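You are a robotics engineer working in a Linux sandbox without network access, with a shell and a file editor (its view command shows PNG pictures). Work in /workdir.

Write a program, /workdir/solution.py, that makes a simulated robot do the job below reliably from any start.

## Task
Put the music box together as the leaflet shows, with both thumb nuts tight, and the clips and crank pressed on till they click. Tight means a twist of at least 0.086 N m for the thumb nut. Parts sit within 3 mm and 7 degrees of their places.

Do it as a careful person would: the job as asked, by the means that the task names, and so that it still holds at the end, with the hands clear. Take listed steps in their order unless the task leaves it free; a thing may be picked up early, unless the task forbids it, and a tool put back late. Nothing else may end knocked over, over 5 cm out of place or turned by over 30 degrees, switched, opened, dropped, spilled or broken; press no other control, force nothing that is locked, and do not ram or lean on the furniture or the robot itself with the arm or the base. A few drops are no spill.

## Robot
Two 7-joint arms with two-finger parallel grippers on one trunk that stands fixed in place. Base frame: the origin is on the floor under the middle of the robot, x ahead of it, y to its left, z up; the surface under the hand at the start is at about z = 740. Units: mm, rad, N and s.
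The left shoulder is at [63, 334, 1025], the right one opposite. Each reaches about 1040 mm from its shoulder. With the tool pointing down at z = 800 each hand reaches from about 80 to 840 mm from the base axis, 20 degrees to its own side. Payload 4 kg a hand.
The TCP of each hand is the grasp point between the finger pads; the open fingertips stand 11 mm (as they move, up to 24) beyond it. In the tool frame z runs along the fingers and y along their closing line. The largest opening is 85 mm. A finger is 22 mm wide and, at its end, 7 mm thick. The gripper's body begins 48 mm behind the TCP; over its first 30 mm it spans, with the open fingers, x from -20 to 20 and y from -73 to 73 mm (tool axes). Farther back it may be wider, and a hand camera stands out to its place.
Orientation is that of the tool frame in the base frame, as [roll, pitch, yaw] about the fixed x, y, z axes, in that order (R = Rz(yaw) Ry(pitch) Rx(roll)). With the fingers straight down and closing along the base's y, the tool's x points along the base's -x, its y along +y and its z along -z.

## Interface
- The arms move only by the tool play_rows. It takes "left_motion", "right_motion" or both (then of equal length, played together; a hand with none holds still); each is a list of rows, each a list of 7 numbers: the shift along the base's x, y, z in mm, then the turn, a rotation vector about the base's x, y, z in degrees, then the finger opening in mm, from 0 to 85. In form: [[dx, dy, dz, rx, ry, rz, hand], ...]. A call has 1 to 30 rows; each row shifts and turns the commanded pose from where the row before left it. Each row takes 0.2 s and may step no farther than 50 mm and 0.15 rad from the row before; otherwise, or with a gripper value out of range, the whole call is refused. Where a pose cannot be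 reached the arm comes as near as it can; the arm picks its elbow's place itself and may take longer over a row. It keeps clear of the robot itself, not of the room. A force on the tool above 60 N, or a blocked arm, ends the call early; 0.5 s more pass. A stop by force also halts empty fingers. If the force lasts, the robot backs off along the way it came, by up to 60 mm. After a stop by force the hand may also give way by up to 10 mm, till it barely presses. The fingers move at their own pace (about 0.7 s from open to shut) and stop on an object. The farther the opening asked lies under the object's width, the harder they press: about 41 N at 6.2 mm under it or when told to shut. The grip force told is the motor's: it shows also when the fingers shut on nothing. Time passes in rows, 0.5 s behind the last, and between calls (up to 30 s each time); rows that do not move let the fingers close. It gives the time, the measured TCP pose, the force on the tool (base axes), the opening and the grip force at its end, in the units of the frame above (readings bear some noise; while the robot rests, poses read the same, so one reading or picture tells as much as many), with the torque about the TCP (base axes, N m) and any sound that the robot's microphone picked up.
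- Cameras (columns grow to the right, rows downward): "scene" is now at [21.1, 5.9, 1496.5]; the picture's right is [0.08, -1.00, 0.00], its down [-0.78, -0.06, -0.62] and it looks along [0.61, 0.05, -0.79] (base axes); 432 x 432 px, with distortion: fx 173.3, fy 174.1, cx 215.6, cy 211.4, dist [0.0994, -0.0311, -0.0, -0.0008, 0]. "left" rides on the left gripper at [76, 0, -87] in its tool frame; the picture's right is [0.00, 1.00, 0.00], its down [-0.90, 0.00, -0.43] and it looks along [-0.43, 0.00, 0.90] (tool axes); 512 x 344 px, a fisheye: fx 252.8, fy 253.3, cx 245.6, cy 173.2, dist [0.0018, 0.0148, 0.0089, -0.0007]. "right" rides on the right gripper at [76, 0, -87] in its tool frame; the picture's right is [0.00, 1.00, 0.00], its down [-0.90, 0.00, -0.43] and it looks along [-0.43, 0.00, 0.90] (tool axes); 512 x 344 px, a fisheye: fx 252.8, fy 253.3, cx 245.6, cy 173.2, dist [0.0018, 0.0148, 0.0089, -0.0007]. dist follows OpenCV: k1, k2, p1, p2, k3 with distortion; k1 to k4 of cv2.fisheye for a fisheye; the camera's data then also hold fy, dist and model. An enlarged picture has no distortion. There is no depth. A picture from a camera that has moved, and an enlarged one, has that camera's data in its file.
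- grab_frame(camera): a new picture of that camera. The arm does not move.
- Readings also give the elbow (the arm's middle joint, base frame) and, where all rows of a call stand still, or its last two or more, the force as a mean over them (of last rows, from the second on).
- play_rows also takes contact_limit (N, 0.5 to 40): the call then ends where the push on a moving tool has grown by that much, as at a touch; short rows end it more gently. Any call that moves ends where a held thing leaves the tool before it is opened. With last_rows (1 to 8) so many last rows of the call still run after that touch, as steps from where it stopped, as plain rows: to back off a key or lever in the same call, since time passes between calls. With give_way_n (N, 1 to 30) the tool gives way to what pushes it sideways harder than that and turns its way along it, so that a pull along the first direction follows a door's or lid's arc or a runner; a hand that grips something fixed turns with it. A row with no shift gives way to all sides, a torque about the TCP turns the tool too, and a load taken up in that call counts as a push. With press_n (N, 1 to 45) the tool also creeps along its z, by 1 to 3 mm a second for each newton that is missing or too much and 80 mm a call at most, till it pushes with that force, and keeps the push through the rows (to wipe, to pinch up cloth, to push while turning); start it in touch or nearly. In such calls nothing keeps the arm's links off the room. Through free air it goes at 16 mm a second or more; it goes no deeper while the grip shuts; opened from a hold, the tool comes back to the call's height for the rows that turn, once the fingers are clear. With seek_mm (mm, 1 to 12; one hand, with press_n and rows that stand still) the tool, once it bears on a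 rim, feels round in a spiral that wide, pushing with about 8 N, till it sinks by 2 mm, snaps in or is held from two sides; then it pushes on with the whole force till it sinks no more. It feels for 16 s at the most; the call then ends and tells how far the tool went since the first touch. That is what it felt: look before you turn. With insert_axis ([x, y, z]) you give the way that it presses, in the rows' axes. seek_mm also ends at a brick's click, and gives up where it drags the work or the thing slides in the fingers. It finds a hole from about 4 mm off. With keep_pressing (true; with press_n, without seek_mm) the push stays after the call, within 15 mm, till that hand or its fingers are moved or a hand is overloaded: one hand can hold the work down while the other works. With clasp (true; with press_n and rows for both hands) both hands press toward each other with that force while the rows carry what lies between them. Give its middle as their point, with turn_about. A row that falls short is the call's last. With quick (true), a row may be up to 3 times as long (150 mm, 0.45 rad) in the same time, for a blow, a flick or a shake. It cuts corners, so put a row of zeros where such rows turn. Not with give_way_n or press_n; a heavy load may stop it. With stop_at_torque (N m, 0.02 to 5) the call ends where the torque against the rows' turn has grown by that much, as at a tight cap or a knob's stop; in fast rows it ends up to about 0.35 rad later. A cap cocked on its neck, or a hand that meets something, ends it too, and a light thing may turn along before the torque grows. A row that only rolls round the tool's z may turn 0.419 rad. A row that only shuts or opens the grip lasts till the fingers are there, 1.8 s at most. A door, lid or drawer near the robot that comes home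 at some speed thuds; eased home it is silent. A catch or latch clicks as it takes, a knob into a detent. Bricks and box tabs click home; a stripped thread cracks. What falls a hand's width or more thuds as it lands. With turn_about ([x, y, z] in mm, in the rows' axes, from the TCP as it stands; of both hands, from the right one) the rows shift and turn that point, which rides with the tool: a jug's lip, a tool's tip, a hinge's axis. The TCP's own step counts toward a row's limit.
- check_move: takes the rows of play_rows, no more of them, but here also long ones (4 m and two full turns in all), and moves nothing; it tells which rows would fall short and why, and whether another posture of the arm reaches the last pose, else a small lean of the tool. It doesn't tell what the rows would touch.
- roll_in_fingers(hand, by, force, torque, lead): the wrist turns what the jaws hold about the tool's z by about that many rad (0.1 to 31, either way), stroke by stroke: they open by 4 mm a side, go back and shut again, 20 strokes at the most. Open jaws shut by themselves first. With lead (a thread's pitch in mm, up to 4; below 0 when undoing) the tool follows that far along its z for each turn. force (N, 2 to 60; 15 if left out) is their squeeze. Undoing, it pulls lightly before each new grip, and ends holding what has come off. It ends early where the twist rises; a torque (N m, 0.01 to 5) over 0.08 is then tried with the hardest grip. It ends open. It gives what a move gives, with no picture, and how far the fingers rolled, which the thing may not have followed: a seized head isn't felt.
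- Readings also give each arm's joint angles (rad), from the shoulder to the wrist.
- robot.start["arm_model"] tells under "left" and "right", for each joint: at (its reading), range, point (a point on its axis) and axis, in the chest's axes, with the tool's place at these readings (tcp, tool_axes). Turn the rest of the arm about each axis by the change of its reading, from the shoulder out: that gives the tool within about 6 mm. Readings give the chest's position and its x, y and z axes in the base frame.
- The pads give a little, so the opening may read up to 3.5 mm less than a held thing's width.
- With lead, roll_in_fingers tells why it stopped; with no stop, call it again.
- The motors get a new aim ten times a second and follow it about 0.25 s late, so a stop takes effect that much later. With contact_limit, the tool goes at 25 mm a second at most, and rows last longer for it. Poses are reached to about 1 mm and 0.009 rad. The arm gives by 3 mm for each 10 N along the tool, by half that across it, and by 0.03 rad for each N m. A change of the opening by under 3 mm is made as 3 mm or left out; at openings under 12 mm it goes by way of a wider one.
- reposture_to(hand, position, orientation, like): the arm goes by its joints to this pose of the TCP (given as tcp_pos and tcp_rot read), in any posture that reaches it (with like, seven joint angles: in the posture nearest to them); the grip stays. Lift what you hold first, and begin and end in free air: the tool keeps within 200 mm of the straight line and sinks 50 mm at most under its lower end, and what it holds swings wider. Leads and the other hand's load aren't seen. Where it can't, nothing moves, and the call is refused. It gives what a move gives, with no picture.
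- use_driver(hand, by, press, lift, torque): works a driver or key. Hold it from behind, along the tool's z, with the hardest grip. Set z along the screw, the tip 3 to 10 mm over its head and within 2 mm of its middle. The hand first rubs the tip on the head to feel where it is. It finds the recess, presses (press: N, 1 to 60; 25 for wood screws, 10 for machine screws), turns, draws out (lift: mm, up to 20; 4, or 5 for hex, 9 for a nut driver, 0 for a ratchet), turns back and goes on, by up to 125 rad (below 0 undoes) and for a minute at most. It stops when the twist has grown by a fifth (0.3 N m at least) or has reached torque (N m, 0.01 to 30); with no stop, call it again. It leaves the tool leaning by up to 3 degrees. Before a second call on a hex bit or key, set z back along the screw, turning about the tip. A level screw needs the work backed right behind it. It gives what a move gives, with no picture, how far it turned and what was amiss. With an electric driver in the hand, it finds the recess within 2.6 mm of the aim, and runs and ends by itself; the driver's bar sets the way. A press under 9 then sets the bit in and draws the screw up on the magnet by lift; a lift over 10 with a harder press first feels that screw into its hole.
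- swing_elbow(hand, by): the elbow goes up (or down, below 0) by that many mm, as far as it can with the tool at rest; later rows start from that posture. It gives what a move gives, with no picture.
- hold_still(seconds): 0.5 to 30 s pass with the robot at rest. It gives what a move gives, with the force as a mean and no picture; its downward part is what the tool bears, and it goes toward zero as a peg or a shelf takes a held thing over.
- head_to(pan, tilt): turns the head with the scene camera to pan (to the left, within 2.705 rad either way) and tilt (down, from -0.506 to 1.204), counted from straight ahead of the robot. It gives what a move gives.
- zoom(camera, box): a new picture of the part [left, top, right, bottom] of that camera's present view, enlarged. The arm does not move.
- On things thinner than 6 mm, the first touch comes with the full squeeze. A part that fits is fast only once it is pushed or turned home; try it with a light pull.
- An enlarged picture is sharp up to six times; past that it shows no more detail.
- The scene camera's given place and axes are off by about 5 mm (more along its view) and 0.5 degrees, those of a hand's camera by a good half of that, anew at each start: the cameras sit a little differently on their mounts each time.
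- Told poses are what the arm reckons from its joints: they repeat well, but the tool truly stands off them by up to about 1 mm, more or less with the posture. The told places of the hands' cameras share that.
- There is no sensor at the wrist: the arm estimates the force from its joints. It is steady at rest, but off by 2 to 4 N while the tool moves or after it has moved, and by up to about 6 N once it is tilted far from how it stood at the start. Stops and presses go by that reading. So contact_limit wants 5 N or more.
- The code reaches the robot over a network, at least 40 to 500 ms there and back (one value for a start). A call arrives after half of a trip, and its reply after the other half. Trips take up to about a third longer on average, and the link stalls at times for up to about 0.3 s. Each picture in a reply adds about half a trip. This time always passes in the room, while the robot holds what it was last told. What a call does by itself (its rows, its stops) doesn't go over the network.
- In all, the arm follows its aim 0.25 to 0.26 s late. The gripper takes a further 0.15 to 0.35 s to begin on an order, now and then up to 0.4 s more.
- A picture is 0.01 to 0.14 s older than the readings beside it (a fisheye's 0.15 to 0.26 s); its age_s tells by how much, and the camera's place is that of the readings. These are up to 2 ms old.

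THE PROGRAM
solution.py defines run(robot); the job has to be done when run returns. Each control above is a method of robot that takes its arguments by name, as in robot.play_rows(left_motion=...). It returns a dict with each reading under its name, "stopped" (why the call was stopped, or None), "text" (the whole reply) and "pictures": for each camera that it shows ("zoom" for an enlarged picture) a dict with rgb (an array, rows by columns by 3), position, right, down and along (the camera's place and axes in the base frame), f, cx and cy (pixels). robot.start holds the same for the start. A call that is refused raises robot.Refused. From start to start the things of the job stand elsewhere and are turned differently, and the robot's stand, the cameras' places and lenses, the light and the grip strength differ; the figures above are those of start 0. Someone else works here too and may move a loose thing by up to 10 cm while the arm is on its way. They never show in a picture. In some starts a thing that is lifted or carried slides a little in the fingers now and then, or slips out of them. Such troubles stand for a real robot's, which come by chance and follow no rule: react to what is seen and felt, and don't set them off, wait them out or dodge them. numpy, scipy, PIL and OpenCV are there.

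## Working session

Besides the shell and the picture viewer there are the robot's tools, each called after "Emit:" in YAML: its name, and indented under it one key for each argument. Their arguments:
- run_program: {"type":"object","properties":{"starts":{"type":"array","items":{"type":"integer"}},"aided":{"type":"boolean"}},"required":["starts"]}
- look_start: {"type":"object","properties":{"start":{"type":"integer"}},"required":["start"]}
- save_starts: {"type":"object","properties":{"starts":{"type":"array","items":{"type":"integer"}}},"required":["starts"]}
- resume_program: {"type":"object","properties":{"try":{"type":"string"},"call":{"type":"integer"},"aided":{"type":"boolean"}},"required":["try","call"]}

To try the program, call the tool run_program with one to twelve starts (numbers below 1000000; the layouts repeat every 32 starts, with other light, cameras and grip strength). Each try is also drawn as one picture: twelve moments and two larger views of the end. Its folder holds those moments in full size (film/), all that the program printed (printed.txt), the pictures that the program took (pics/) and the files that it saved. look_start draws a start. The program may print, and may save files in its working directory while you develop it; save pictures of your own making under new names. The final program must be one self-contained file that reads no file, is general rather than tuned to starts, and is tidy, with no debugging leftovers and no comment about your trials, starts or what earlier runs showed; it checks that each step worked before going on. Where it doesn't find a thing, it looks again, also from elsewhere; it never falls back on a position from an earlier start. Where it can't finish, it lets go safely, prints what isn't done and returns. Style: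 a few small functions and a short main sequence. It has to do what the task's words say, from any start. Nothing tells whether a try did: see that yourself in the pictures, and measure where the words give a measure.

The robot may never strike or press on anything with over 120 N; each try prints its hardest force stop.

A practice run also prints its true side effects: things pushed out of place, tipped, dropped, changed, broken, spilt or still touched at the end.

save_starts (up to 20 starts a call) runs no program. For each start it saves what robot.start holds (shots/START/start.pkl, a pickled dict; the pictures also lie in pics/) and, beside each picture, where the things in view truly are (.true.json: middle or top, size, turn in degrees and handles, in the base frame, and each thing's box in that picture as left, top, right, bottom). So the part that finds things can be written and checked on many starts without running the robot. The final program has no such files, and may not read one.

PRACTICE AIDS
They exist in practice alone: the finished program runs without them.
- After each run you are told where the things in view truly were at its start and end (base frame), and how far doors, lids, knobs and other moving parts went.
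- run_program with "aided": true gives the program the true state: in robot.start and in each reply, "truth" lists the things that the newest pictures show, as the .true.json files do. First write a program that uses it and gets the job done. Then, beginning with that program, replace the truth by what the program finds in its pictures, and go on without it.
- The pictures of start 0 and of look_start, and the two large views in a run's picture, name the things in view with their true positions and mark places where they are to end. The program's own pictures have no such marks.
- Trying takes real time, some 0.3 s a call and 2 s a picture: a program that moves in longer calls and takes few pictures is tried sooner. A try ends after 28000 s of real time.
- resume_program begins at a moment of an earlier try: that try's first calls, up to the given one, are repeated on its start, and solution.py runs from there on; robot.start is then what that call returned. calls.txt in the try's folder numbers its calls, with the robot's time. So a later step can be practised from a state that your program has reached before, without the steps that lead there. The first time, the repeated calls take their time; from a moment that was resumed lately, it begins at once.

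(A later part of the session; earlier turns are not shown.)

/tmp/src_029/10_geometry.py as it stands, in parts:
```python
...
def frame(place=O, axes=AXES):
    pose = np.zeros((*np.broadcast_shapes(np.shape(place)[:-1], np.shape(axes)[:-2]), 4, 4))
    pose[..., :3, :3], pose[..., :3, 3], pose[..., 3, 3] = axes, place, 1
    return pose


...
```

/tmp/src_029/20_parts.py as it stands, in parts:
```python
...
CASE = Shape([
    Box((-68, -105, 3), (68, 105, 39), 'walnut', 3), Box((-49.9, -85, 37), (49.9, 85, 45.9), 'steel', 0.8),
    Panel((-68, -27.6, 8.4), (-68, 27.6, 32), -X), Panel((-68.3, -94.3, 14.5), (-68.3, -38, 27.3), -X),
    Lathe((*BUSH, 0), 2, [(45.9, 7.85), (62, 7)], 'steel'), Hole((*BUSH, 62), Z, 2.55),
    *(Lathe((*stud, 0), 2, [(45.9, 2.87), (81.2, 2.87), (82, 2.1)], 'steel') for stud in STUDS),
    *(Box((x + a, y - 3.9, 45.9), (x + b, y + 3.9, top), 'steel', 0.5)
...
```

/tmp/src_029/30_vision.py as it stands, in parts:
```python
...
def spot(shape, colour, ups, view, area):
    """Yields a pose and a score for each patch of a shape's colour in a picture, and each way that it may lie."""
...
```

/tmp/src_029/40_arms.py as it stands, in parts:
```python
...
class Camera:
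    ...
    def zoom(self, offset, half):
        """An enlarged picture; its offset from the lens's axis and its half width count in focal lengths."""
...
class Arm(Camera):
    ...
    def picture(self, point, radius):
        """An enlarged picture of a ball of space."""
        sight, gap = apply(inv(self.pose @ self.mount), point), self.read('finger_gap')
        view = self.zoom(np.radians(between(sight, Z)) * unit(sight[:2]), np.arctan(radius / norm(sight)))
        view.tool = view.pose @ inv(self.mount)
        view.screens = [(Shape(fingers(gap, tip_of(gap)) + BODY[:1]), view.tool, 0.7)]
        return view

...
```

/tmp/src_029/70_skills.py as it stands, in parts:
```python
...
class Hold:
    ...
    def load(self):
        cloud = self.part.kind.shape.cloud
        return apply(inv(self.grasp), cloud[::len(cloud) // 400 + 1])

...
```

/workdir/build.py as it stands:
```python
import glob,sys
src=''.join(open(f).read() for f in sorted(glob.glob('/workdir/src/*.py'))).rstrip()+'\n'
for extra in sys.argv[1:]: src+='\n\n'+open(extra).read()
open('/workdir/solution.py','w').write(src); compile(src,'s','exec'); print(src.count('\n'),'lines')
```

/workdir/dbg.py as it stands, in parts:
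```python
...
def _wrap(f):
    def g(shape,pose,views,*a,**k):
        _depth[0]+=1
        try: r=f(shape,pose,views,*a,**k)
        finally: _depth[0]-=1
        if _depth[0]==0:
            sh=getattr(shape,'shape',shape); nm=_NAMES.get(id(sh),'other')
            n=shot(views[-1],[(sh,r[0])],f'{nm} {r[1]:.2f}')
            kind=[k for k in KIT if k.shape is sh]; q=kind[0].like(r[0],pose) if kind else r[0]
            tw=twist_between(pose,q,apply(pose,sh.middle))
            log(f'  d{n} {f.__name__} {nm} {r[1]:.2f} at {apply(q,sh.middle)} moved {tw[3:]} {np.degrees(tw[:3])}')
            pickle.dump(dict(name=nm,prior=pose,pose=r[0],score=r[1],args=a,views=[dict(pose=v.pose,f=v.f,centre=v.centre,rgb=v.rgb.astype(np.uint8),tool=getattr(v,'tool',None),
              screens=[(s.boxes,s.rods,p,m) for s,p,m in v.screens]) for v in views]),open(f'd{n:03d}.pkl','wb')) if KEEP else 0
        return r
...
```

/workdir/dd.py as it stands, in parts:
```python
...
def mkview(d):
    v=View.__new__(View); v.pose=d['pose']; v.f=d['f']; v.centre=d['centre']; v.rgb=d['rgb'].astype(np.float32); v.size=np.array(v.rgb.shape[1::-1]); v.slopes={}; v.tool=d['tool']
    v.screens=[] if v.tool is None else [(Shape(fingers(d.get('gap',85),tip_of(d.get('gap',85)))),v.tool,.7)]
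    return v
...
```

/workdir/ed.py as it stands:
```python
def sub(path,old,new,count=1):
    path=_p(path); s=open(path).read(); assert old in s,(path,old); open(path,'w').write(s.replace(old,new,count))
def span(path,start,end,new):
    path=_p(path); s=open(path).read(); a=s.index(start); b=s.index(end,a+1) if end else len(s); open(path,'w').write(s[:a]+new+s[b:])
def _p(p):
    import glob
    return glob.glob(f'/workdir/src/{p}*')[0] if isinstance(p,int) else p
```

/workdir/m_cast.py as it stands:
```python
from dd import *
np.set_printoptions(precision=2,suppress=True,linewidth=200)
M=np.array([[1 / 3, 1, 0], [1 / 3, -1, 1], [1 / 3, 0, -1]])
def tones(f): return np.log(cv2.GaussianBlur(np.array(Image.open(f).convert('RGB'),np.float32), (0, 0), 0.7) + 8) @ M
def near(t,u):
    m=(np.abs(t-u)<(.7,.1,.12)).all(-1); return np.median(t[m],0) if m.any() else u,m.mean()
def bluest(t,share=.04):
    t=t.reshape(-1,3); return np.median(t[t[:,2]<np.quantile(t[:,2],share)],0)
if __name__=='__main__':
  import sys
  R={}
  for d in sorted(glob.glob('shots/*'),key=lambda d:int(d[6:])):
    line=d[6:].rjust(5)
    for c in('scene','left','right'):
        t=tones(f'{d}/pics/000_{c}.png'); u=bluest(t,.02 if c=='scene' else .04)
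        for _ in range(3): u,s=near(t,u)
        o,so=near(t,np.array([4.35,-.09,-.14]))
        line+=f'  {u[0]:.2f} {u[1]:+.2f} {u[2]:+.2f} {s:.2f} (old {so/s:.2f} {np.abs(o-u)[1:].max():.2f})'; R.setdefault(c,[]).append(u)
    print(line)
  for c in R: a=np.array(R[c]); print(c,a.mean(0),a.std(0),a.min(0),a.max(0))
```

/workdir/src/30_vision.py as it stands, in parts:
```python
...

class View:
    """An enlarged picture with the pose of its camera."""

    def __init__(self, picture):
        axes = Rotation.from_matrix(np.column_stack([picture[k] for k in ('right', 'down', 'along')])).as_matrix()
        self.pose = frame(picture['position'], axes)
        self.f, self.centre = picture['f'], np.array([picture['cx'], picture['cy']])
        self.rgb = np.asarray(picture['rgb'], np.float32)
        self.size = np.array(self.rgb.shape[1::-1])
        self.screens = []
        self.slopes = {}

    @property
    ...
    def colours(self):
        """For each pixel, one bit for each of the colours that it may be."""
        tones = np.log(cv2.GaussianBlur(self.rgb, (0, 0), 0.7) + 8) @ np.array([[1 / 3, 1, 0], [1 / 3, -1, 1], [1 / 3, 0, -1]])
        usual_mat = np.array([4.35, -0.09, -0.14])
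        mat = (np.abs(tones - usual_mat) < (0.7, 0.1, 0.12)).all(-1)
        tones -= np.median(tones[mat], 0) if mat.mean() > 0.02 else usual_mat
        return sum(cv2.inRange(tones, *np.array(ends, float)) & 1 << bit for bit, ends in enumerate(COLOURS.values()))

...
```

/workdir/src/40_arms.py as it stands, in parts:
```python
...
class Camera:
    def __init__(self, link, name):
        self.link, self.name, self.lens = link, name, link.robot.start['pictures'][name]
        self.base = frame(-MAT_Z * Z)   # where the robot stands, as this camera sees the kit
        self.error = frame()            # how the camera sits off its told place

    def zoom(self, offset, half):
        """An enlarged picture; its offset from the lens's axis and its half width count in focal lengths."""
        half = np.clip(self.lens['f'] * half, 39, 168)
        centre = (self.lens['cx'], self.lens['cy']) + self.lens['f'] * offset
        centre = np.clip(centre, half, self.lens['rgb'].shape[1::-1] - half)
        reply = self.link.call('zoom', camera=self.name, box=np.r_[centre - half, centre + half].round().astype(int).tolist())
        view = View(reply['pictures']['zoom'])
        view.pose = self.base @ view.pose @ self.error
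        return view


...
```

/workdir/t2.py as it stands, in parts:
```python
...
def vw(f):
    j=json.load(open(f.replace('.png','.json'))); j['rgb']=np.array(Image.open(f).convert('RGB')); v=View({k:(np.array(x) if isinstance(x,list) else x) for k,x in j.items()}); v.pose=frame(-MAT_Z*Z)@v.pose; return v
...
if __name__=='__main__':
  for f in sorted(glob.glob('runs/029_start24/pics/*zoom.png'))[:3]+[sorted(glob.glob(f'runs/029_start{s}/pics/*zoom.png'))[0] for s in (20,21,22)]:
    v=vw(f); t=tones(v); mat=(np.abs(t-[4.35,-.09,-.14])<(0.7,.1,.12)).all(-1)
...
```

```bash
cd /workdir && cat > e.py <<'E'
from ed import *
sub(30,'''class View:
    """An enlarged picture with the pose of its camera."""

    def __init__(self, picture):
''','''def tones_of(rgb):
    """For each pixel, the logarithms of brightness, red over green and green over blue."""
    return np.log(cv2.GaussianBlur(np.float32(rgb), (0, 0), 0.7) + 8) @ np.array([[1 / 3, 1, 0], [1 / 3, -1, 1], [1 / 3, 0, -1]])


def bluest_tone(rgb):
    """The tone of the bluest thing of some size in a picture."""
    tones = tones_of(rgb)
    return np.median(tones[tones[..., 2] <= np.quantile(tones[..., 2], 0.08)], 0)


class View:
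    """An enlarged picture with the pose of its camera, and the tone in which that camera usually sees the mat."""

    def __init__(self, picture, usual_mat=None):
''')
sub(30,'''        self.rgb = np.asarray(picture['rgb'], np.float32)
''','''        self.rgb, self.usual_mat = np.asarray(picture['rgb'], np.float32), usual_mat
''')
sub(30,'''        tones = np.log(cv2.GaussianBlur(self.rgb, (0, 0), 0.7) + 8) @ np.array([[1 / 3, 1, 0], [1 / 3, -1, 1], [1 / 3, 0, -1]])
        usual_mat = np.array([4.35, -0.09, -0.14])
        mat = (np.abs(tones - usual_mat) < (0.7, 0.1, 0.12)).all(-1)
        tones -= np.median(tones[mat], 0) if mat.mean() > 0.02 else usual_mat
''','''        tones = tones_of(self.rgb)
        mat = (np.abs(tones - self.usual_mat) < (0.7, 0.1, 0.12)).all(-1)
        tones -= np.median(tones[mat], 0) if mat.mean() > 0.02 else self.usual_mat
''')
sub(40,'''        self.error = frame()            # how the camera sits off its told place
''','''        self.error = frame()            # how the camera sits off its told place
        self.mat = None                 # the mat's tone under this camera's colour cast; the first picture has to show it
''')
sub(40,'''        view = View(reply['pictures']['zoom'])
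''','''        if self.mat is None:
            self.mat = bluest_tone(reply['pictures']['zoom']['rgb'])
        view = View(reply['pictures']['zoom'], self.mat)
''')
E
python3 e.py && cat > m_cast2.py <<'E'
from m_cast import *
import json,re,sys
for d in sorted(glob.glob(f'runs/{sys.argv[1]}_start*')):
    fs=sorted(glob.glob(d+'/pics/*zoom.png')); firsts={}; 
    for f in fs:
        j=json.load(open(f.replace('.png','.json'))); p=j['position']
        c='scene' if p[2]>1400 else 'left' if p[1]>0 else 'right'
        if c=='scene': firsts.setdefault(c,f)
        elif 430<j['f']<520 or j['f']<430 and c not in firsts and 0: pass
    hand=[f for f in fs if json.load(open(f.replace('.png','.json')))['position'][2]<1400]
    f0=json.load(open(hand[0].replace('.png','.json')))['f'] if hand else 0
    cal=[f for f in hand[:12] if abs(json.load(open(f.replace('.png','.json')))['f']-f0)<25]
    line=d[5:]
    for f in [firsts['scene']]+cal:
        rgb=np.array(Image.open(f).convert('RGB')); t=tones(f); b=bluest_tone(rgb); u,s=near(t,b); w,_=near(t,near(t,u)[0])
        line+=f' | {f[-12:-9]} {b} {s:.2f} {u-b} {np.abs(w-u).max():.3f}'
    print(line)
E
OMP_NUM_THREADS=1 python3 m_cast2.py 029;OMP_NUM_THREADS=1 python3 m_cast2.py 021
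```

```text
029_start20 | 006 [ 4.41 -0.11 -0.15] 0.10 [-0.01  0.    0.01] 0.000 | 013 [ 4.57 -0.11 -0.16] 0.34 [0.   0.01 0.01] 0.000 | 022 [ 4.51 -0.08 -0.13] 0.32 [-0.04  0.01  0.02] 0.001
029_start21 | 006 [ 4.55 -0.07 -0.11] 0.10 [-0.  0.  0.] 0.001 | 013 [ 4.52 -0.1  -0.13] 0.41 [0.   0.01 0.01] 0.000 | 022 [ 4.72 -0.11 -0.13] 0.39 [-0.1   0.01  0.02] 0.001
029_start22 | 006 [ 4.39 -0.06 -0.14] 0.09 [0.01 0.   0.  ] 0.000 | 013 [ 4.46 -0.09 -0.16] 0.38 [-0.    0.01  0.02] 0.000 | 022 [ 4.33 -0.04 -0.15] 0.27 [-0.04  0.01  0.02] 0.005
029_start23 | 006 [ 4.38 -0.07 -0.13] 0.10 [-0.01  0.    0.  ] 0.001 | 014 [ 4.39 -0.04 -0.11] 0.39 [-0.01  0.01  0.02] 0.000 | 023 [ 4.52 -0.08 -0.14] 0.29 [-0.08  0.01  0.02] 0.001
029_start24 | 006 [ 4.46  0.04 -0.04] 0.08 [0. 0. 0.] 0.000
029_start25 | 006 [ 4.53 -0.14 -0.21] 0.09 [0. 0. 0.] 0.000 | 013 [ 4.6  -0.07 -0.14] 0.40 [-0.    0.01  0.02] 0.000 | 022 [ 4.53 -0.11 -0.18] 0.33 [-0.05  0.01  0.02] 0.003
029_start26 | 006 [ 4.6  -0.07 -0.13] 0.11 [-0.01  0.    0.  ] 0.000 | 013 [ 4.66 -0.06 -0.11] 0.31 [-0.01  0.    0.02] 0.000 | 022 [ 4.7  -0.07 -0.1 ] 0.25 [-0.12  0.01  0.02] 0.002
029_start27 | 006 [ 4.37 -0.08 -0.1 ] 0.10 [-0.  0.  0.] 0.000 | 013 [ 4.35 -0.13 -0.14] 0.34 [ 0.   -0.    0.02] 0.000 | 022 [ 4.34 -0.07 -0.1 ] 0.29 [-0.07  0.01  0.02] 0.000
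029_start28 | 006 [ 4.62 -0.1  -0.19] 0.10 [-0.02  0.    0.  ] 0.001 | 013 [ 4.62 -0.1  -0.2 ] 0.33 [0.   0.01 0.01] 0.000 | 022 [ 4.73 -0.13 -0.21] 0.36 [-0.06  0.02  0.02] 0.003
029_start29 | 006 [ 4.42 -0.12 -0.16] 0.10 [-0.01  0.    0.  ] 0.001 | 013 [ 4.13 -0.18 -0.22] 0.41 [0.01 0.01 0.02] 0.000 | 022 [ 4.58 -0.12 -0.19] 0.34 [-0.11  0.01  0.02] 0.004
029_start30 | 006 [ 4.38 -0.08 -0.13] 0.09 [-0.  0.  0.] 0.000 | 014 [ 4.72 -0.06 -0.13] 0.40 [0.   0.   0.02] 0.000 | 023 [ 4.46 -0.08 -0.13] 0.33 [0.   0.   0.02] 0.001
029_start31 | 006 [ 4.46 -0.1  -0.15] 0.11 [-0.01  0.    0.  ] 0.000 | 013 [ 4.61 -0.07 -0.17] 0.34 [-0.    0.01  0.01] 0.000 | 022 [ 4.57 -0.14 -0.18] 0.25 [-0.04  0.01  0.02] 0.003
021_start38 | 006 [ 4.32 -0.08 -0.14] 0.10 [-0.01  0.    0.  ] 0.000 | 014 [ 4.35 -0.06 -0.12] 0.39 [-0.    0.01  0.01] 0.000 | 023 [ 4.59 -0.09 -0.14] 0.30 [-0.23  0.01  0.02] 0.006
021_start39 | 006 [ 4.5  -0.1  -0.12] 0.11 [-0.02  0.    0.01] 0.000 | 013 [ 4.57 -0.14 -0.18] 0.35 [0.   0.01 0.01] 0.000 | 022 [ 4.57 -0.12 -0.18] 0.27 [-0.05  0.01  0.02] 0.001
021_start41 | 006 [ 4.61 -0.11 -0.21] 0.11 [-0.02  0.    0.  ] 0.001 | 013 [ 4.67 -0.11 -0.22] 0.35 [-0.02  0.01  0.01] 0.000 | 022 [ 4.62 -0.12 -0.22] 0.26 [-0.08  0.01  0.02] 0.004
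021_start42 | 006 [ 4.28 -0.1  -0.14] 0.10 [0. 0. 0.] 0.000 | 014 [ 4.54 -0.05 -0.12] 0.33 [-0.    0.01  0.01] 0.000 | 023 [ 4.44 -0.05 -0.11] 0.27 [-0.24  0.01  0.02] 0.004
021_start43 | 006 [ 4.3  -0.08 -0.16] 0.10 [-0.01  0.    0.  ] 0.001 | 013 [ 4.38 -0.14 -0.19] 0.41 [-0.    0.01  0.02] 0.000 | 022 [ 4.16 -0.06 -0.16] 0.29 [-0.06  0.01  0.02] 0.004
021_start45 | 006 [ 4.43 -0.   -0.08] 0.09 [-0.  0.  0.] 0.000 | 013 [ 4.34 -0.08 -0.14] 0.40 [-0.01  0.01  0.02] 0.000 | 022 [ 4.45 -0.09 -0.14] 0.33 [-0.13  0.01  0.02] 0.003
021_start46 | 006 [ 4.35 -0.08 -0.16] 0.10 [-0.01  0.    0.  ] 0.000 | 014 [ 4.38 -0.1  -0.19] 0.40 [0.01 0.01 0.01] 0.000 | 023 [ 4.5  -0.09 -0.18] 0.30 [-0.08  0.01  0.02] 0.001
021_start47 | 006 [ 4.22 -0.03 -0.07] 0.09 [-0.01  0.    0.  ] 0.001 | 014 [ 4.27 -0.1  -0.11] 0.36 [-0.01  0.    0.02] 0.000 | 023 [ 4.44 -0.08 -0.1 ] 0.39 [-0.01  0.01  0.02] 0.000
021_start49 | 006 [ 4.51 -0.05 -0.1 ] 0.10 [-0.  0.  0.] 0.000 | 013 [ 4.48 -0.11 -0.15] 0.32 [0.   0.   0.02] 0.000 | 022 [ 4.51 -0.07 -0.11] 0.27 [-0.04  0.01  0.02] 0.000
021_start51 | 006 [ 4.55 -0.08 -0.16] 0.10 [-0.01  0.    0.  ] 0.000 | 013 [ 4.67 -0.08 -0.16] 0.32 [-0.03  0.01  0.01] 0.001 | 022 [ 4.7  -0.1  -0.16] 0.35 [-0.08  0.01  0.02] 0.001
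021_start66 | 006 [ 4.25 -0.13 -0.14] 0.09 [-0.01  0.    0.  ] 0.001 | 013 [ 4.4  -0.11 -0.16] 0.38 [-0.    0.    0.02] 0.000 | 022 [ 4.51 -0.16 -0.19] 0.41 [-0.1   0.02  0.02] 0.002
021_start82 | 006 [ 4.41 -0.14 -0.2 ] 0.12 [-0.01  0.    0.01] 0.001 | 013 [ 4.47 -0.12 -0.2 ] 0.32 [-0.    0.01  0.01] 0.000 | 022 [ 4.54 -0.13 -0.2 ] 0.30 [-0.01  0.01  0.01] 0.000
```

```bash
cd /workdir && sed -i "s/v.slopes={}; v.tool=d\['tool'\]/v.slopes={}; v.tool=d['tool']; v.usual_mat=d.get('mat',np.array([4.35,-.09,-.14]))/" dd.py && sed -i "s/views=\[dict(pose=v.pose,/views=[dict(mat=v.usual_mat,pose=v.pose,/" dbg.py && cat res.py | head -40; grep -n "mat\b" res.py; cat > t.py <<'E'
from t2 import *
for f in sorted(glob.glob('runs/029_start24/pics/*zoom.png'))[:3]+[sorted(glob.glob(f'runs/029_start{s}/pics/*zoom.png'))[0] for s in (20,25,28)]:
    v=vw(f); v.usual_mat=bluest_tone(v.rgb)
    fs=list(spot(CASE,'walnut',[Z],v,np.array([(300,-700,0),(1100,700,0)])))
    print(f[5:],[(p[:3,3].round(),round(s,2)) for p,s in fs])
E
OMP_NUM_THREADS=1 python3 t.py; sed -n 60,200p dbg.py; awk 'length>130' src/*.py; python3 build.py dbg.py
```

```text
# dev: resume with the first seats done
N_DONE,OFFERED,N_END=5,True,8
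def _run(robot):
    pics={c:robot.grab_frame(camera=c)['pictures'][c] for c in ('scene','left','right')}
    robot.start.update(robot.hold_still(seconds=.5)); robot.start['pictures']=pics; robot.start.setdefault('arm_model',{'left': {'at': [-0.55536, 0.68207, -1.22033, 1.47655, 0.64088, 1.42768, 2.46057], 'range': [[-3.05433, 3.05433], [-2.19911, 2.19911], [-3.05433, 3.05433], [0.03491, 2.53073], [-3.05433, 3.05433], [-2.04204, 2.04204], [-3.05433, 3.05433]], 'point': [[60.0, 330.0, -128.4], [57.2, 334.6, 0.0], [166.5, 409.9, 163.3], [276.4, 475.5, 330.4], [433.8, 341.3, 304.5], [515.2, 275.1, 289.4], [515.1, 274.9, 122.0]], 'axis': [[0.0, 0.0, -1.0], [-0.5273, 0.8497, 0.0], [0.5356, 0.3324, 0.7763], [0.4385, 0.6762, -0.592], [0.7689, -0.6233, -0.1424], [0.6297, 0.7768, -0.0003], [0.0, -0.0004, -1.0]], 'slides': [False, False, False, False, False, False, False], 'tcp': [515.1, 274.9, -20.1], 'tool_axes': [[-1.0, 0.0001, 0.0], [0.0001, 1.0, -0.0004], [0.0, -0.0004, -1.0]]}, 'right': {'at': [-0.13823, 0.55117, -0.77807, 1.39923, 0.38642, 1.34722, 2.49146], 'range': [[-3.05433, 3.05433], [-2.19911, 2.19911], [-3.05433, 3.05433], [0.03491, 2.53073], [-3.05433, 3.05433], [-2.04204, 2.04204], [-3.05433, 3.05433]], 'point': [[60.0, -330.0, -128.4], [59.3, -335.3, 0.0], [167.5, -356.8, 179.2], [273.5, -367.0, 360.8], [432.1, -238.9, 316.8], [514.2, -176.2, 293.3], [514.0, -176.1, 125.8]], 'axis': [[0.0, 0.0, 1.0], [0.1377, 0.9905, 0.0], [-0.5187, 0.0721, -0.8519], [-0.4942, 0.7878, 0.3676], [-0.776, -0.5904, 0.2221], [-0.6055, 0.7959, 0.0002], [0.0005, 0.0002, 1.0]], 'slides': [False, False, False, False, False, False, False], 'tcp': [513.9, -176.1, -16.2], 'tool_axes': [[-1.0, -0.0003, 0.0005], [-0.0003, 1.0, -0.0002], [-0.0005, -0.0002, -1.0]]}})
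    robot.start.setdefault('chest position',np.array([0,0,1024.7]))
    bench=Bench(robot)
    for seat in SEATS[:N_DONE]: bench.parts.append(Part(seat.kind,seat.pose,True,True))
    if OFFERED: part=Part(SEATS[N_DONE].kind,SEATS[N_DONE].pose,True); bench.parts.append(part)
    insist(bench,Bench.find_board); bench.sort_out(bench.head_pictures(),0.53)
    for arm in bench.arms: insist(bench,Bench.align,arm)
    if OFFERED: part.measured=False; bench.offered=Hold(bench.arms[0],part,frame(),70,True)
    for seat in SEATS[N_DONE:N_END]: insist(bench,fill,seat)
    bench.clear()
029_start24/pics/006_zoom.png [(array([ 749., -118.,   -2.]), np.float64(0.66))]
029_start24/pics/008_zoom.png [(array([ 752., -119.,   -2.]), np.float64(0.68))]
029_start24/pics/010_zoom.png [(array([ 747., -118.,   -3.]), np.float64(0.68))]
029_start20/pics/006_zoom.png [(array([602., -82.,  -3.]), np.float64(0.65))]
029_start25/pics/006_zoom.png [(array([721.,   3.,  -2.]), np.float64(0.65))]
029_start28/pics/006_zoom.png [(array([636., -23.,  -4.]), np.float64(0.64))]
        rows=np.array(a.get(side+'_motion',[[0]*7])); opts={k:v for k,v in a.items() if k not in('left_motion','right_motion','position','orientation','like','hand')}
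        extra={k:(v[:75] if isinstance(v,str) else v) for k,v in r.items() if not k.startswith(('left','right','chest','head','stopped in')) and k not in('text','pictures','t','truth') and v}
        dj=(np.array(arm.read('joint angles'))-arm.posture(arm.pose)[0]+np.pi)%(2*np.pi)-np.pi
        log(f'{_CALLS[0]} {side[0]} {name[:4]} n{len(rows)} d{rows[:,:3].sum(0)} -> {arm.pose[:3,3]} F{np.array(arm.read("force")).round(1)} g{arm.read("finger_gap"):.1f}/{arm.read("grip_force"):.0f} dj{np.abs(dj).max():.2f}',opts or '',extra or '')
    return r
Link.call=_logged
_ARMS=[]; _ainit=Arm.__init__
def _ai(self,*a): _ainit(self,*a); _ARMS.append(self)
Arm.__init__=_ai
_choose=choose
def choose(bench,seat):
    t=_time.process_time(); part,m=_choose(bench,seat)
    log(f'PLAN {seat.kind.name} cost {m.cost:.2f} {m.arm.name} w{m.width} last={m.last} from {part.middle.round()} tilts {between(-(part.pose@m.grasp)[:3,2],Z):.0f} {between(-(m.end@m.grasp)[:3,2],Z):.0f} end {m.end[:3,3].round()} cpu {_time.process_time()-t:.0f}'); return part,m
_insist=insist
def insist(bench,step,*a):
    log('=====',step.__name__,*[getattr(getattr(x,'kind',x),'name','') for x in a],'t',bench.link.readings['t']); return _insist(bench,step,*a)
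_tinit=Trouble.__init__
def _ti(self,*a): _tinit(self,*a); log('TROUBLE',*a)
Trouble.__init__=_ti
_run=run
def run(robot):
    try: _run(robot)
    except Exception: log(traceback.format_exc()); print('crash')
    log('cpu',_time.process_time()-_T0)
1913 lines
```

Emit:
run_program:
  starts: [24,52,53,54,55,56,57,58,59,60,61,62]

```text
start 24: the program ran to its end; ended at 1842 s after 751 calls; force stops 0; side effects: none; picture: runs/032_start24/film.png
truly, at the start (base frame, mm): pin cylinder middle [806.0, 178.0, 772.0], turned -2.0 degrees; comb block middle [529.0, -161.0, 758.0], turned -136.0 degrees; steel comb middle [619.0, 94.0, 759.0], turned -92.0 degrees; flywheel middle [552.0, -244.0, 767.0], turned 10.0 degrees; trinket drawer middle [589.0, -486.0, 766.0], turned -175.0 degrees; clear cover middle [765.0, -500.0, 789.0], turned -143.0 degrees; bearing clip middle [678.0, 72.0, 754.0], turned 149.0 degrees; bearing clip middle [607.0, 171.0, 754.0], turned -42.0 degrees; thumb nut middle [540.0, 277.0, 751.0], turned 86.0 degrees; thumb nut middle [722.0, 314.0, 750.0], turned 5.0 degrees; crank middle [611.0, -364.0, 763.0], turned -150.0 degrees; music box work board middle [694.0, -119.0, 758.0], turned -92.0 degrees; music box case middle [739.0, -121.0, 789.0], turned -92.0 degrees
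truly, at the end (base frame, mm): pin cylinder middle [760.0, -157.0, 818.0], turned 177.0 degrees; comb block middle [709.0, -129.0, 804.0], turned 87.0 degrees; steel comb middle [720.0, -131.0, 817.0], turned -93.0 degrees; flywheel middle [721.0, -53.0, 813.0], turned -52.0 degrees; trinket drawer middle [700.0, -121.0, 769.0], turned -93.0 degrees; clear cover middle [744.0, -124.0, 828.0], turned -93.0 degrees; bearing clip middle [758.0, -186.0, 825.0], turned -92.0 degrees; bearing clip middle [764.0, -74.0, 825.0], turned 87.0 degrees; thumb nut middle [710.0, -106.0, 827.0], turned 114.0 degrees; thumb nut middle [708.0, -154.0, 827.0], turned -102.0 degrees; crank middle [756.0, -257.0, 806.0], turned -3.0 degrees
Trying again: the thumb nut is no longer where it was.
Trying again: the trinket drawer does not go in.
Trying again: the trinket drawer does not go in.
The music box is put together.

start 52: the program ran to its end; ended at 1565 s after 532 calls; force stops 0; side effects: none; picture: runs/032_start52/film.png
truly, at the start (base frame, mm): pin cylinder middle [659.0, 214.0, 772.0], turned -1.0 degrees; comb block middle [477.0, 25.0, 758.0], turned -119.0 degrees; steel comb middle [474.0, 127.0, 759.0], turned -92.0 degrees; flywheel middle [691.0, -135.0, 767.0], turned -9.0 degrees; trinket drawer middle [442.0, -496.0, 760.0], turned 171.0 degrees; clear cover middle [588.0, -464.0, 789.0], turned -90.0 degrees; bearing clip middle [678.0, 62.0, 754.0], turned -130.0 degrees; bearing clip middle [392.0, 210.0, 751.0], turned 178.0 degrees; thumb nut middle [733.0, 151.0, 750.0], turned -93.0 degrees; thumb nut middle [402.0, -92.0, 755.0], turned 17.0 degrees; crank middle [413.0, -386.0, 763.0], turned -168.0 degrees; music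 box case middle [597.0, -86.0, 789.0], turned -92.0 degrees; music box work board middle [552.0, -85.0, 758.0], turned -92.0 degrees
truly, at the end (base frame, mm): pin cylinder middle [615.0, -122.0, 818.0], turned -1.0 degrees; comb block middle [564.0, -95.0, 804.0], turned 89.0 degrees; steel comb middle [574.0, -96.0, 817.0], turned -92.0 degrees; flywheel middle [574.0, -19.0, 813.0], turned 79.0 degrees; trinket drawer middle [554.0, -87.0, 769.0], turned -92.0 degrees; clear cover middle [598.0, -89.0, 828.0], turned -92.0 degrees; bearing clip middle [617.0, -39.0, 825.0], turned 89.0 degrees; bearing clip middle [614.0, -151.0, 825.0], turned 88.0 degrees; thumb nut middle [563.0, -120.0, 827.0], turned 2.0 degrees; thumb nut middle [564.0, -72.0, 827.0], turned 90.0 degrees; crank middle [612.0, -221.0, 806.0], turned -1.0 degrees
Trying again: the thumb nut is no longer where it was.
The music box is put together.

start 53: the program ran to its end; ended at 1715 s after 596 calls; force stops 0; side effects: none; picture: runs/032_start53/film.png
truly, at the start (base frame, mm): pin cylinder middle [729.0, 258.0, 772.0], turned 2.0 degrees; comb block middle [799.0, 336.0, 756.0], turned 31.0 degrees; steel comb middle [549.0, 160.0, 759.0], turned -88.0 degrees; flywheel middle [636.0, -192.0, 767.0], turned -2.0 degrees; trinket drawer middle [662.0, -375.0, 761.0], turned 1.0 degrees; clear cover middle [810.0, -381.0, 787.0], turned 96.0 degrees; bearing clip middle [510.0, 67.0, 754.0], turned -52.0 degrees; bearing clip middle [822.0, 97.0, 748.0], turned -13.0 degrees; thumb nut middle [631.0, 95.0, 755.0], turned -14.0 degrees; thumb nut middle [557.0, -106.0, 755.0], turned -163.0 degrees; crank middle [546.0, -378.0, 763.0], turned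 -79.0 degrees; music box work board middle [640.0, -47.0, 758.0], turned -88.0 degrees; music box case middle [685.0, -45.0, 789.0], turned -88.0 degrees
truly, at the end (base frame, mm): pin cylinder middle [694.0, -72.0, 818.0], turned 5.0 degrees; comb block middle [640.0, -51.0, 804.0], turned 95.0 degrees; steel comb middle [651.0, -50.0, 817.0], turned -85.0 degrees; flywheel middle [641.0, 26.0, 813.0], turned -50.0 degrees; trinket drawer middle [629.0, -44.0, 769.0], turned -85.0 degrees; clear cover middle [674.0, -40.0, 828.0], turned -85.0 degrees; bearing clip middle [687.0, 11.0, 825.0], turned 94.0 degrees; bearing clip middle [696.0, -101.0, 825.0], turned 96.0 degrees; thumb nut middle [642.0, -75.0, 827.0], turned -30.0 degrees; thumb nut middle [638.0, -27.0, 827.0], turned -103.0 degrees; crank middle [702.0, -171.0, 806.0], turned 5.0 degrees
Trying again: the comb block is no longer where it was.
Trying again: the thumb nut has slid in the fingers.
The music box is put together.

start 54: the program ran to its end; ended at 1828 s after 577 calls; force stops 0; side effects: none; picture: runs/032_start54/film.png
truly, at the start (base frame, mm): pin cylinder middle [749.0, 177.0, 772.0], turned -4.0 degrees; comb block middle [758.0, 44.0, 758.0], turned -169.0 degrees; steel comb middle [559.0, 99.0, 759.0], turned -94.0 degrees; flywheel middle [507.0, -194.0, 767.0], turned 135.0 degrees; trinket drawer middle [503.0, -483.0, 766.0], turned -77.0 degrees; clear cover middle [678.0, -476.0, 789.0], turned 68.0 degrees; bearing clip middle [559.0, 30.0, 754.0], turned -45.0 degrees; bearing clip middle [630.0, 99.0, 754.0], turned 128.0 degrees; thumb nut middle [643.0, 314.0, 751.0], turned 151.0 degrees; thumb nut middle [476.0, -9.0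, 755.0], turned 5.0 degrees; crank middle [560.0, -365.0, 763.0], turned -177.0 degrees; music box work board middle [627.0, -116.0, 758.0], turned -94.0 degrees; music box case middle [672.0, -120.0, 789.0], turned -94.0 degrees
truly, at the end (base frame, mm): pin cylinder middle [690.0, -156.0, 818.0], turned 175.0 degrees; comb block middle [640.0, -128.0, 804.0], turned -95.0 degrees; steel comb middle [651.0, -129.0, 817.0], turned -96.0 degrees; flywheel middle [654.0, -51.0, 813.0], turned 134.0 degrees; trinket drawer middle [631.0, -119.0, 769.0], turned -95.0 degrees; clear cover middle [675.0, -122.0, 828.0], turned -95.0 degrees; bearing clip middle [687.0, -185.0, 825.0], turned -94.0 degrees; bearing clip middle [696.0, -74.0, 825.0], turned 85.0 degrees; thumb nut middle [638.0, -151.0, 827.0], turned -135.0 degrees; thumb nut middle [642.0, -104.0, 827.0], turned -68.0 degrees; crank middle [680.0, -255.0, 806.0], turned -5.0 degrees
Trying again: the right arm was stopped in row 8 (right hand): the held thing left the tool; the commanded pose is now the measured one.
Trying again: the right arm was stopped in row 10 (right hand): the held thing left the tool; the commanded pose is now the measured one.
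Trying again: the right arm was stopped in row 7 (right hand): the held thing left the tool; the commanded pose is now the measured one.
Trying again: the right arm was stopped in row 6 (right hand): the held thing left the tool; the commanded pose is now the measured one.
The music box is put together.

start 55: the program ran to its end; ended at 1684 s after 544 calls; force stops 0; side effects: none; picture: runs/032_start55/film.png
truly, at the start (base frame, mm): pin cylinder middle [766.0, 300.0, 772.0], turned -6.0 degrees; comb block middle [514.0, 313.0, 758.0], turned 59.0 degrees; steel comb middle [574.0, 229.0, 759.0], turned -96.0 degrees; flywheel middle [554.0, 90.0, 767.0], turned 85.0 degrees; trinket drawer middle [534.0, -351.0, 767.0], turned -84.0 degrees; clear cover middle [682.0, -378.0, 789.0], turned 79.0 degrees; bearing clip middle [674.0, 452.0, 748.0], turned 97.0 degrees; bearing clip middle [727.0, 139.0, 754.0], turned -137.0 degrees; thumb nut middle [580.0, 137.0, 755.0], turned 111.0 degrees; thumb nut middle [496.0, 106.0, 755.0], turned -10.0 degrees; crank middle [561.0, -268.0, 763.0], turned 149.0 degrees; music box case middle [680.0, 6.0, 789.0], turned -96.0 degrees; music box work board middle [635.0, 11.0, 758.0], turned -96.0 degrees
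truly, at the end (base frame, mm): pin cylinder middle [697.0, -31.0, 818.0], turned 173.0 degrees; comb block middle [649.0, 1.0, 804.0], turned 83.0 degrees; steel comb middle [660.0, -2.0, 817.0], turned -97.0 degrees; flywheel middle [666.0, 75.0, 813.0], turned -21.0 degrees; trinket drawer middle [640.0, 9.0, 769.0], turned -97.0 degrees; clear cover middle [684.0, 4.0, 828.0], turned -97.0 degrees; bearing clip middle [694.0, -60.0, 825.0], turned -98.0 degrees; bearing clip middle [707.0, 52.0, 825.0], turned 83.0 degrees; thumb nut middle [652.0, 24.0, 827.0], turned 133.0 degrees; thumb nut middle [646.0, -24.0, 827.0], turned 121.0 degrees; crank middle [686.0, -129.0, 806.0], turned -7.0 degrees
Trying again: the bearing clip is no longer where it was.
Trying again: the thumb nut is not in the fingers.
The music box is put together.

start 56: the program ran to its end; ended at 1413 s after 484 calls; force stops 0; side effects: none; picture: runs/032_start56/film.png
truly, at the start (base frame, mm): pin cylinder middle [806.0, 178.0, 772.0], turned -2.0 degrees; comb block middle [529.0, -161.0, 758.0], turned -136.0 degrees; steel comb middle [619.0, 94.0, 759.0], turned -92.0 degrees; flywheel middle [552.0, -244.0, 767.0], turned 10.0 degrees; trinket drawer middle [589.0, -486.0, 766.0], turned -175.0 degrees; clear cover middle [765.0, -500.0, 789.0], turned -143.0 degrees; bearing clip middle [678.0, 72.0, 754.0], turned 149.0 degrees; bearing clip middle [607.0, 171.0, 754.0], turned -42.0 degrees; thumb nut middle [540.0, 277.0, 751.0], turned 86.0 degrees; thumb nut middle [722.0, 314.0, 750.0], turned 5.0 degrees; crank middle [611.0, -364.0, 763.0], turned -150.0 degrees; music box work board middle [694.0, -119.0, 758.0], turned -92.0 degrees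; music box case middle [739.0, -121.0, 789.0], turned -92.0 degrees
truly, at the end (base frame, mm): pin cylinder middle [758.0, -155.0, 818.0], turned 178.0 degrees; comb block middle [707.0, -128.0, 804.0], turned 87.0 degrees; steel comb middle [718.0, -128.0, 817.0], turned -93.0 degrees; flywheel middle [718.0, -51.0, 813.0], turned -50.0 degrees; trinket drawer middle [697.0, -119.0, 769.0], turned -93.0 degrees; clear cover middle [742.0, -121.0, 828.0], turned -92.0 degrees; bearing clip middle [757.0, -184.0, 825.0], turned -97.0 degrees; bearing clip middle [762.0, -72.0, 825.0], turned 87.0 degrees; thumb nut middle [708.0, -104.0, 827.0], turned -7.0 degrees; thumb nut middle [706.0, -152.0, 827.0], turned 60.0 degrees; crank middle [754.0, -254.0, 806.0], turned -2.0 degrees
The music box is put together.

start 57: the program ran to its end; ended at 1689 s after 607 calls; force stops 0; side effects: none; picture: runs/032_start57/film.png
truly, at the start (base frame, mm): pin cylinder middle [742.0, 308.0, 772.0], turned 6.0 degrees; comb block middle [561.0, 353.0, 758.0], turned 111.0 degrees; steel comb middle [569.0, 199.0, 759.0], turned -85.0 degrees; flywheel middle [515.0, -198.0, 759.0], turned 18.0 degrees; trinket drawer middle [655.0, -407.0, 764.0], turned 56.0 degrees; clear cover middle [839.0, -333.0, 789.0], turned -14.0 degrees; bearing clip middle [628.0, 130.0, 754.0], turned -104.0 degrees; bearing clip middle [647.0, 215.0, 754.0], turned 61.0 degrees; thumb nut middle [527.0, 279.0, 755.0], turned 22.0 degrees; thumb nut middle [493.0, 373.0, 755.0], turned -125.0 degrees; crank middle [571.0, -276.0, 763.0], turned 2.0 degrees; music box work board middle [672.0, -2.0, 758.0], turned -85.0 degrees; music box case middle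 [717.0, 2.0, 789.0], turned -85.0 degrees
truly, at the end (base frame, mm): pin cylinder middle [742.0, -30.0, 818.0], turned 4.0 degrees; comb block middle [688.0, -10.0, 804.0], turned -85.0 degrees; steel comb middle [700.0, -9.0, 817.0], turned -85.0 degrees; flywheel middle [690.0, 68.0, 813.0], turned -42.0 degrees; trinket drawer middle [678.0, -3.0, 769.0], turned -85.0 degrees; clear cover middle [721.0, 2.0, 828.0], turned -85.0 degrees; bearing clip middle [745.0, -59.0, 825.0], turned -85.0 degrees; bearing clip middle [736.0, 52.0, 825.0], turned 94.0 degrees; thumb nut middle [687.0, 14.0, 827.0], turned 37.0 degrees; thumb nut middle [691.0, -34.0, 827.0], turned 110.0 degrees; crank middle [750.0, -129.0, 806.0], turned 4.0 degrees
Trying again: the trinket drawer does not go in.
The music box is put together.

start 58: the program ran to its end; ended at 1653 s after 551 calls; force stops 0; side effects: none; picture: runs/032_start58/film.png
truly, at the start (base frame, mm): pin cylinder middle [627.0, 415.0, 772.0], turned 4.0 degrees; comb block middle [430.0, 450.0, 758.0], turned 40.0 degrees; steel comb middle [451.0, 310.0, 759.0], turned -86.0 degrees; flywheel middle [477.0, -129.0, 767.0], turned -172.0 degrees; trinket drawer middle [485.0, -293.0, 764.0], turned -165.0 degrees; clear cover middle [609.0, -207.0, 789.0], turned 90.0 degrees; bearing clip middle [571.0, 476.0, 754.0], turned -91.0 degrees; bearing clip middle [687.0, 327.0, 754.0], turned -5.0 degrees; thumb nut middle [433.0, 185.0, 755.0], turned 23.0 degrees; thumb nut middle [630.0, 250.0, 755.0], turned -79.0 degrees; crank middle [508.0, -178.0, 763.0], turned 125.0 degrees; music box case middle [595.0, 110.0, 789.0], turned -86.0 degrees; music box work board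 middle [550.0, 107.0, 758.0], turned -86.0 degrees
truly, at the end (base frame, mm): pin cylinder middle [620.0, 81.0, 818.0], turned 5.0 degrees; comb block middle [566.0, 101.0, 804.0], turned 95.0 degrees; steel comb middle [577.0, 102.0, 817.0], turned -85.0 degrees; flywheel middle [567.0, 179.0, 813.0], turned -141.0 degrees; trinket drawer middle [555.0, 109.0, 769.0], turned -85.0 degrees; clear cover middle [598.0, 111.0, 828.0], turned -85.0 degrees; bearing clip middle [613.0, 164.0, 825.0], turned 94.0 degrees; bearing clip middle [622.0, 52.0, 825.0], turned -85.0 degrees; thumb nut middle [568.0, 78.0, 827.0], turned -51.0 degrees; thumb nut middle [564.0, 125.0, 827.0], turned -143.0 degrees; crank middle [629.0, -18.0, 806.0], turned 5.0 degrees
Trying again: the pin cylinder does not sit right.
Trying again: the pin cylinder does not sit right.
The music box is put together.

start 59: the program ran to its end; ended at 1093 s after 447 calls; force stops 2, the hardest at 74 N; side effects: none; picture: runs/032_start59/film.png
truly, at the start (base frame, mm): pin cylinder middle [684.0, 287.0, 772.0], turned 4.0 degrees; comb block middle [796.0, -8.0, 751.0], turned -97.0 degrees; steel comb middle [508.0, 183.0, 759.0], turned -86.0 degrees; flywheel middle [490.0, -65.0, 767.0], turned -80.0 degrees; trinket drawer middle [571.0, -415.0, 765.0], turned 33.0 degrees; clear cover middle [717.0, -346.0, 789.0], turned -104.0 degrees; bearing clip middle [503.0, 36.0, 754.0], turned -126.0 degrees; bearing clip middle [600.0, 356.0, 754.0], turned -178.0 degrees; thumb nut middle [437.0, 357.0, 755.0], turned -59.0 degrees; thumb nut middle [494.0, 405.0, 750.0], turned 9.0 degrees; crank middle [597.0, -299.0, 763.0], turned -160.0 degrees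; music box work board middle [606.0, -21.0, 758.0], turned -86.0 degrees; music box case middle [651.0, -18.0, 789.0], turned -86.0 degrees
truly, at the end (base frame, mm): pin cylinder middle [520.0, -209.0, 818.0], turned -119.0 degrees; comb block middle [512.0, 79.0, 772.0], turned 6.0 degrees; steel comb middle [509.0, 61.0, 759.0], turned -83.0 degrees; flywheel middle [411.0, -190.0, 807.0], turned -59.0 degrees; trinket drawer middle [601.0, -534.0, 765.0], turned 36.0 degrees; clear cover middle [743.0, -457.0, 789.0], turned -101.0 degrees; bearing clip middle [451.0, -164.0, 821.0], turned 147.0 degrees; bearing clip middle [544.0, -225.0, 826.0], turned 147.0 degrees; thumb nut middle [429.0, 232.0, 755.0], turned -56.0 degrees; thumb nut middle [494.0, 405.0, 750.0], turned 9.0 degrees; crank middle [621.0, -416.0, 763.0], turned -157.0 degrees
Trying again: the fingers missed the bearing clip.
Trying again: the left arm was stopped in row 10 (left hand): the held thing left the tool; the commanded pose is now the measured one.
Trying again: the bearing clip is not in its seat.
Trying again: the right arm was stopped in row 2 (right hand): the arm was blocked (hand on something outside); the commanded pose is now the measured one.
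Trying again: the right arm was stopped in row 2 (right hand): the force on the tool passed its limit at 63 N (the readings are from after the stop); the commanded pose is now the measured one.
Trying again: the right arm was stopped in row 2 (right hand): the arm was blocked (hand on something outside); the commanded pose is now the measured one.
Trying again: the right arm was stopped in row 2 (right hand): the force on the tool passed its limit at 74 N (the readings are from after the stop); the commanded pose is now the measured one.
Trying again: the right arm does not get there.
Trying again: the right arm does not get there.
Trying again: the case is not to be seen.
Trying again: the case is not to be seen.
Trying again: the case is not to be seen.
Stopped: the case is not to be seen. Not fitted: comb block, steel comb, thumb nut, thumb nut, trinket drawer, crank, clear cover.

start 60: the program ran to its end; ended at 1741 s after 526 calls; force stops 0; side effects: none; picture: runs/032_start60/film.png
truly, at the start (base frame, mm): pin cylinder middle [681.0, 276.0, 772.0], turned 1.0 degrees; comb block middle [483.0, 64.0, 758.0], turned 45.0 degrees; steel comb middle [500.0, 181.0, 759.0], turned -89.0 degrees; flywheel middle [457.0, -182.0, 767.0], turned -122.0 degrees; trinket drawer middle [521.0, -437.0, 761.0], turned -180.0 degrees; clear cover middle [676.0, -418.0, 788.0], turned 180.0 degrees; bearing clip middle [736.0, 224.0, 754.0], turned -34.0 degrees; bearing clip middle [446.0, 283.0, 754.0], turned -23.0 degrees; thumb nut middle [733.0, 123.0, 755.0], turned 106.0 degrees; thumb nut middle [448.0, 130.0, 755.0], turned 63.0 degrees; crank middle [490.0, -335.0, 763.0], turned 121.0 degrees; music box case middle [632.0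, -26.0, 789.0], turned -89.0 degrees; music box work board middle [587.0, -27.0, 758.0], turned -89.0 degrees
truly, at the end (base frame, mm): pin cylinder middle [653.0, -60.0, 818.0], turned 1.0 degrees; comb block middle [601.0, -35.0, 804.0], turned 91.0 degrees; steel comb middle [612.0, -36.0, 817.0], turned -90.0 degrees; flywheel middle [608.0, 41.0, 813.0], turned 43.0 degrees; trinket drawer middle [590.0, -28.0, 769.0], turned -89.0 degrees; clear cover middle [635.0, -28.0, 828.0], turned -89.0 degrees; bearing clip middle [653.0, -89.0, 825.0], turned -89.0 degrees; bearing clip middle [652.0, 23.0, 825.0], turned 90.0 degrees; thumb nut middle [601.0, -60.0, 827.0], turned 90.0 degrees; thumb nut middle [600.0, -12.0, 827.0], turned 116.0 degrees; crank middle [655.0, -160.0, 806.0], turned 1.0 degrees
Trying again: the right arm was stopped in row 23 (right hand): the held thing left the tool; the commanded pose is now the measured one.
Trying again: the crank is not in the fingers.
The music box is put together.

start 61: the program ran to its end; ended at 1540 s after 484 calls; force stops 0; side effects: none; picture: runs/032_start61/film.png
truly, at the start (base frame, mm): pin cylinder middle [751.0, 319.0, 772.0], turned -2.0 degrees; comb block middle [555.0, 103.0, 758.0], turned 27.0 degrees; steel comb middle [564.0, 235.0, 759.0], turned -92.0 degrees; flywheel middle [472.0, -356.0, 767.0], turned 86.0 degrees; trinket drawer middle [567.0, -383.0, 763.0], turned 27.0 degrees; clear cover middle [736.0, -302.0, 789.0], turned 84.0 degrees; bearing clip middle [491.0, 224.0, 754.0], turned -85.0 degrees; bearing clip middle [801.0, 106.0, 754.0], turned -81.0 degrees; thumb nut middle [528.0, 348.0, 755.0], turned 62.0 degrees; thumb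 nut middle [558.0, 427.0, 755.0], turned -118.0 degrees; crank middle [514.0, -239.0, 763.0], turned 11.0 degrees; music box case middle [684.0, 20.0, 789.0], turned -92.0 degrees; music box work board middle [639.0, 22.0, 758.0], turned -92.0 degrees
truly, at the end (base frame, mm): pin cylinder middle [708.0, -14.0, 818.0], turned 179.0 degrees; comb block middle [657.0, 12.0, 804.0], turned 89.0 degrees; steel comb middle [668.0, 12.0, 817.0], turned -92.0 degrees; flywheel middle [667.0, 89.0, 813.0], turned -168.0 degrees; trinket drawer middle [647.0, 21.0, 769.0], turned -92.0 degrees; clear cover middle [691.0, 19.0, 828.0], turned -92.0 degrees; bearing clip middle [710.0, 69.0, 825.0], turned 88.0 degrees; bearing clip middle [707.0, -43.0, 825.0], turned -91.0 degrees; thumb nut middle [656.0, -12.0, 827.0], turned -72.0 degrees; thumb nut middle [657.0, 36.0, 827.0], turned -124.0 degrees; crank middle [706.0, -114.0, 806.0], turned -1.0 degrees
The music box is put together.

start 62: the program ran to its end; ended at 1908 s after 603 calls; force stops 0; side effects: none; picture: runs/032_start62/film.png
truly, at the start (base frame, mm): pin cylinder middle [720.0, 158.0, 772.0], turned -2.0 degrees; comb block middle [507.0, -113.0, 758.0], turned -35.0 degrees; steel comb middle [533.0, 74.0, 759.0], turned -92.0 degrees; flywheel middle [424.0, -447.0, 759.0], turned 76.0 degrees; trinket drawer middle [525.0, -464.0, 766.0], turned 91.0 degrees; clear cover middle [660.0, -510.0, 789.0], turned -91.0 degrees; bearing clip middle [468.0, 262.0, 754.0], turned -150.0 degrees; bearing clip middle [588.0, 267.0, 754.0], turned 27.0 degrees; thumb nut middle [674.0, 249.0, 755.0], turned 134.0 degrees; thumb nut middle [467.0, 81.0, 755.0],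 turned 124.0 degrees; crank middle [765.0, -427.0, 751.0], turned -18.0 degrees; music box case middle [653.0, -141.0, 789.0], turned -92.0 degrees; music box work board middle [608.0, -139.0, 758.0], turned -92.0 degrees
truly, at the end (base frame, mm): pin cylinder middle [673.0, -176.0, 818.0], turned -2.0 degrees; comb block middle [623.0, -148.0, 804.0], turned -93.0 degrees; steel comb middle [634.0, -150.0, 817.0], turned -93.0 degrees; flywheel middle [635.0, -72.0, 813.0], turned -149.0 degrees; trinket drawer middle [613.0, -140.0, 769.0], turned -93.0 degrees; clear cover middle [658.0, -142.0, 828.0], turned -93.0 degrees; bearing clip middle [672.0, -205.0, 825.0], turned -93.0 degrees; bearing clip middle [677.0, -93.0, 825.0], turned 87.0 degrees; thumb nut middle [621.0, -173.0, 827.0], turned 141.0 degrees; thumb nut middle [624.0, -125.0, 827.0], turned 157.0 degrees; crank middle [669.0, -276.0, 806.0], turned -2.0 degrees
Trying again: the pin cylinder sits badly in the fingers.
Trying again: the steel comb does not sit right.
The music box is put together.
```

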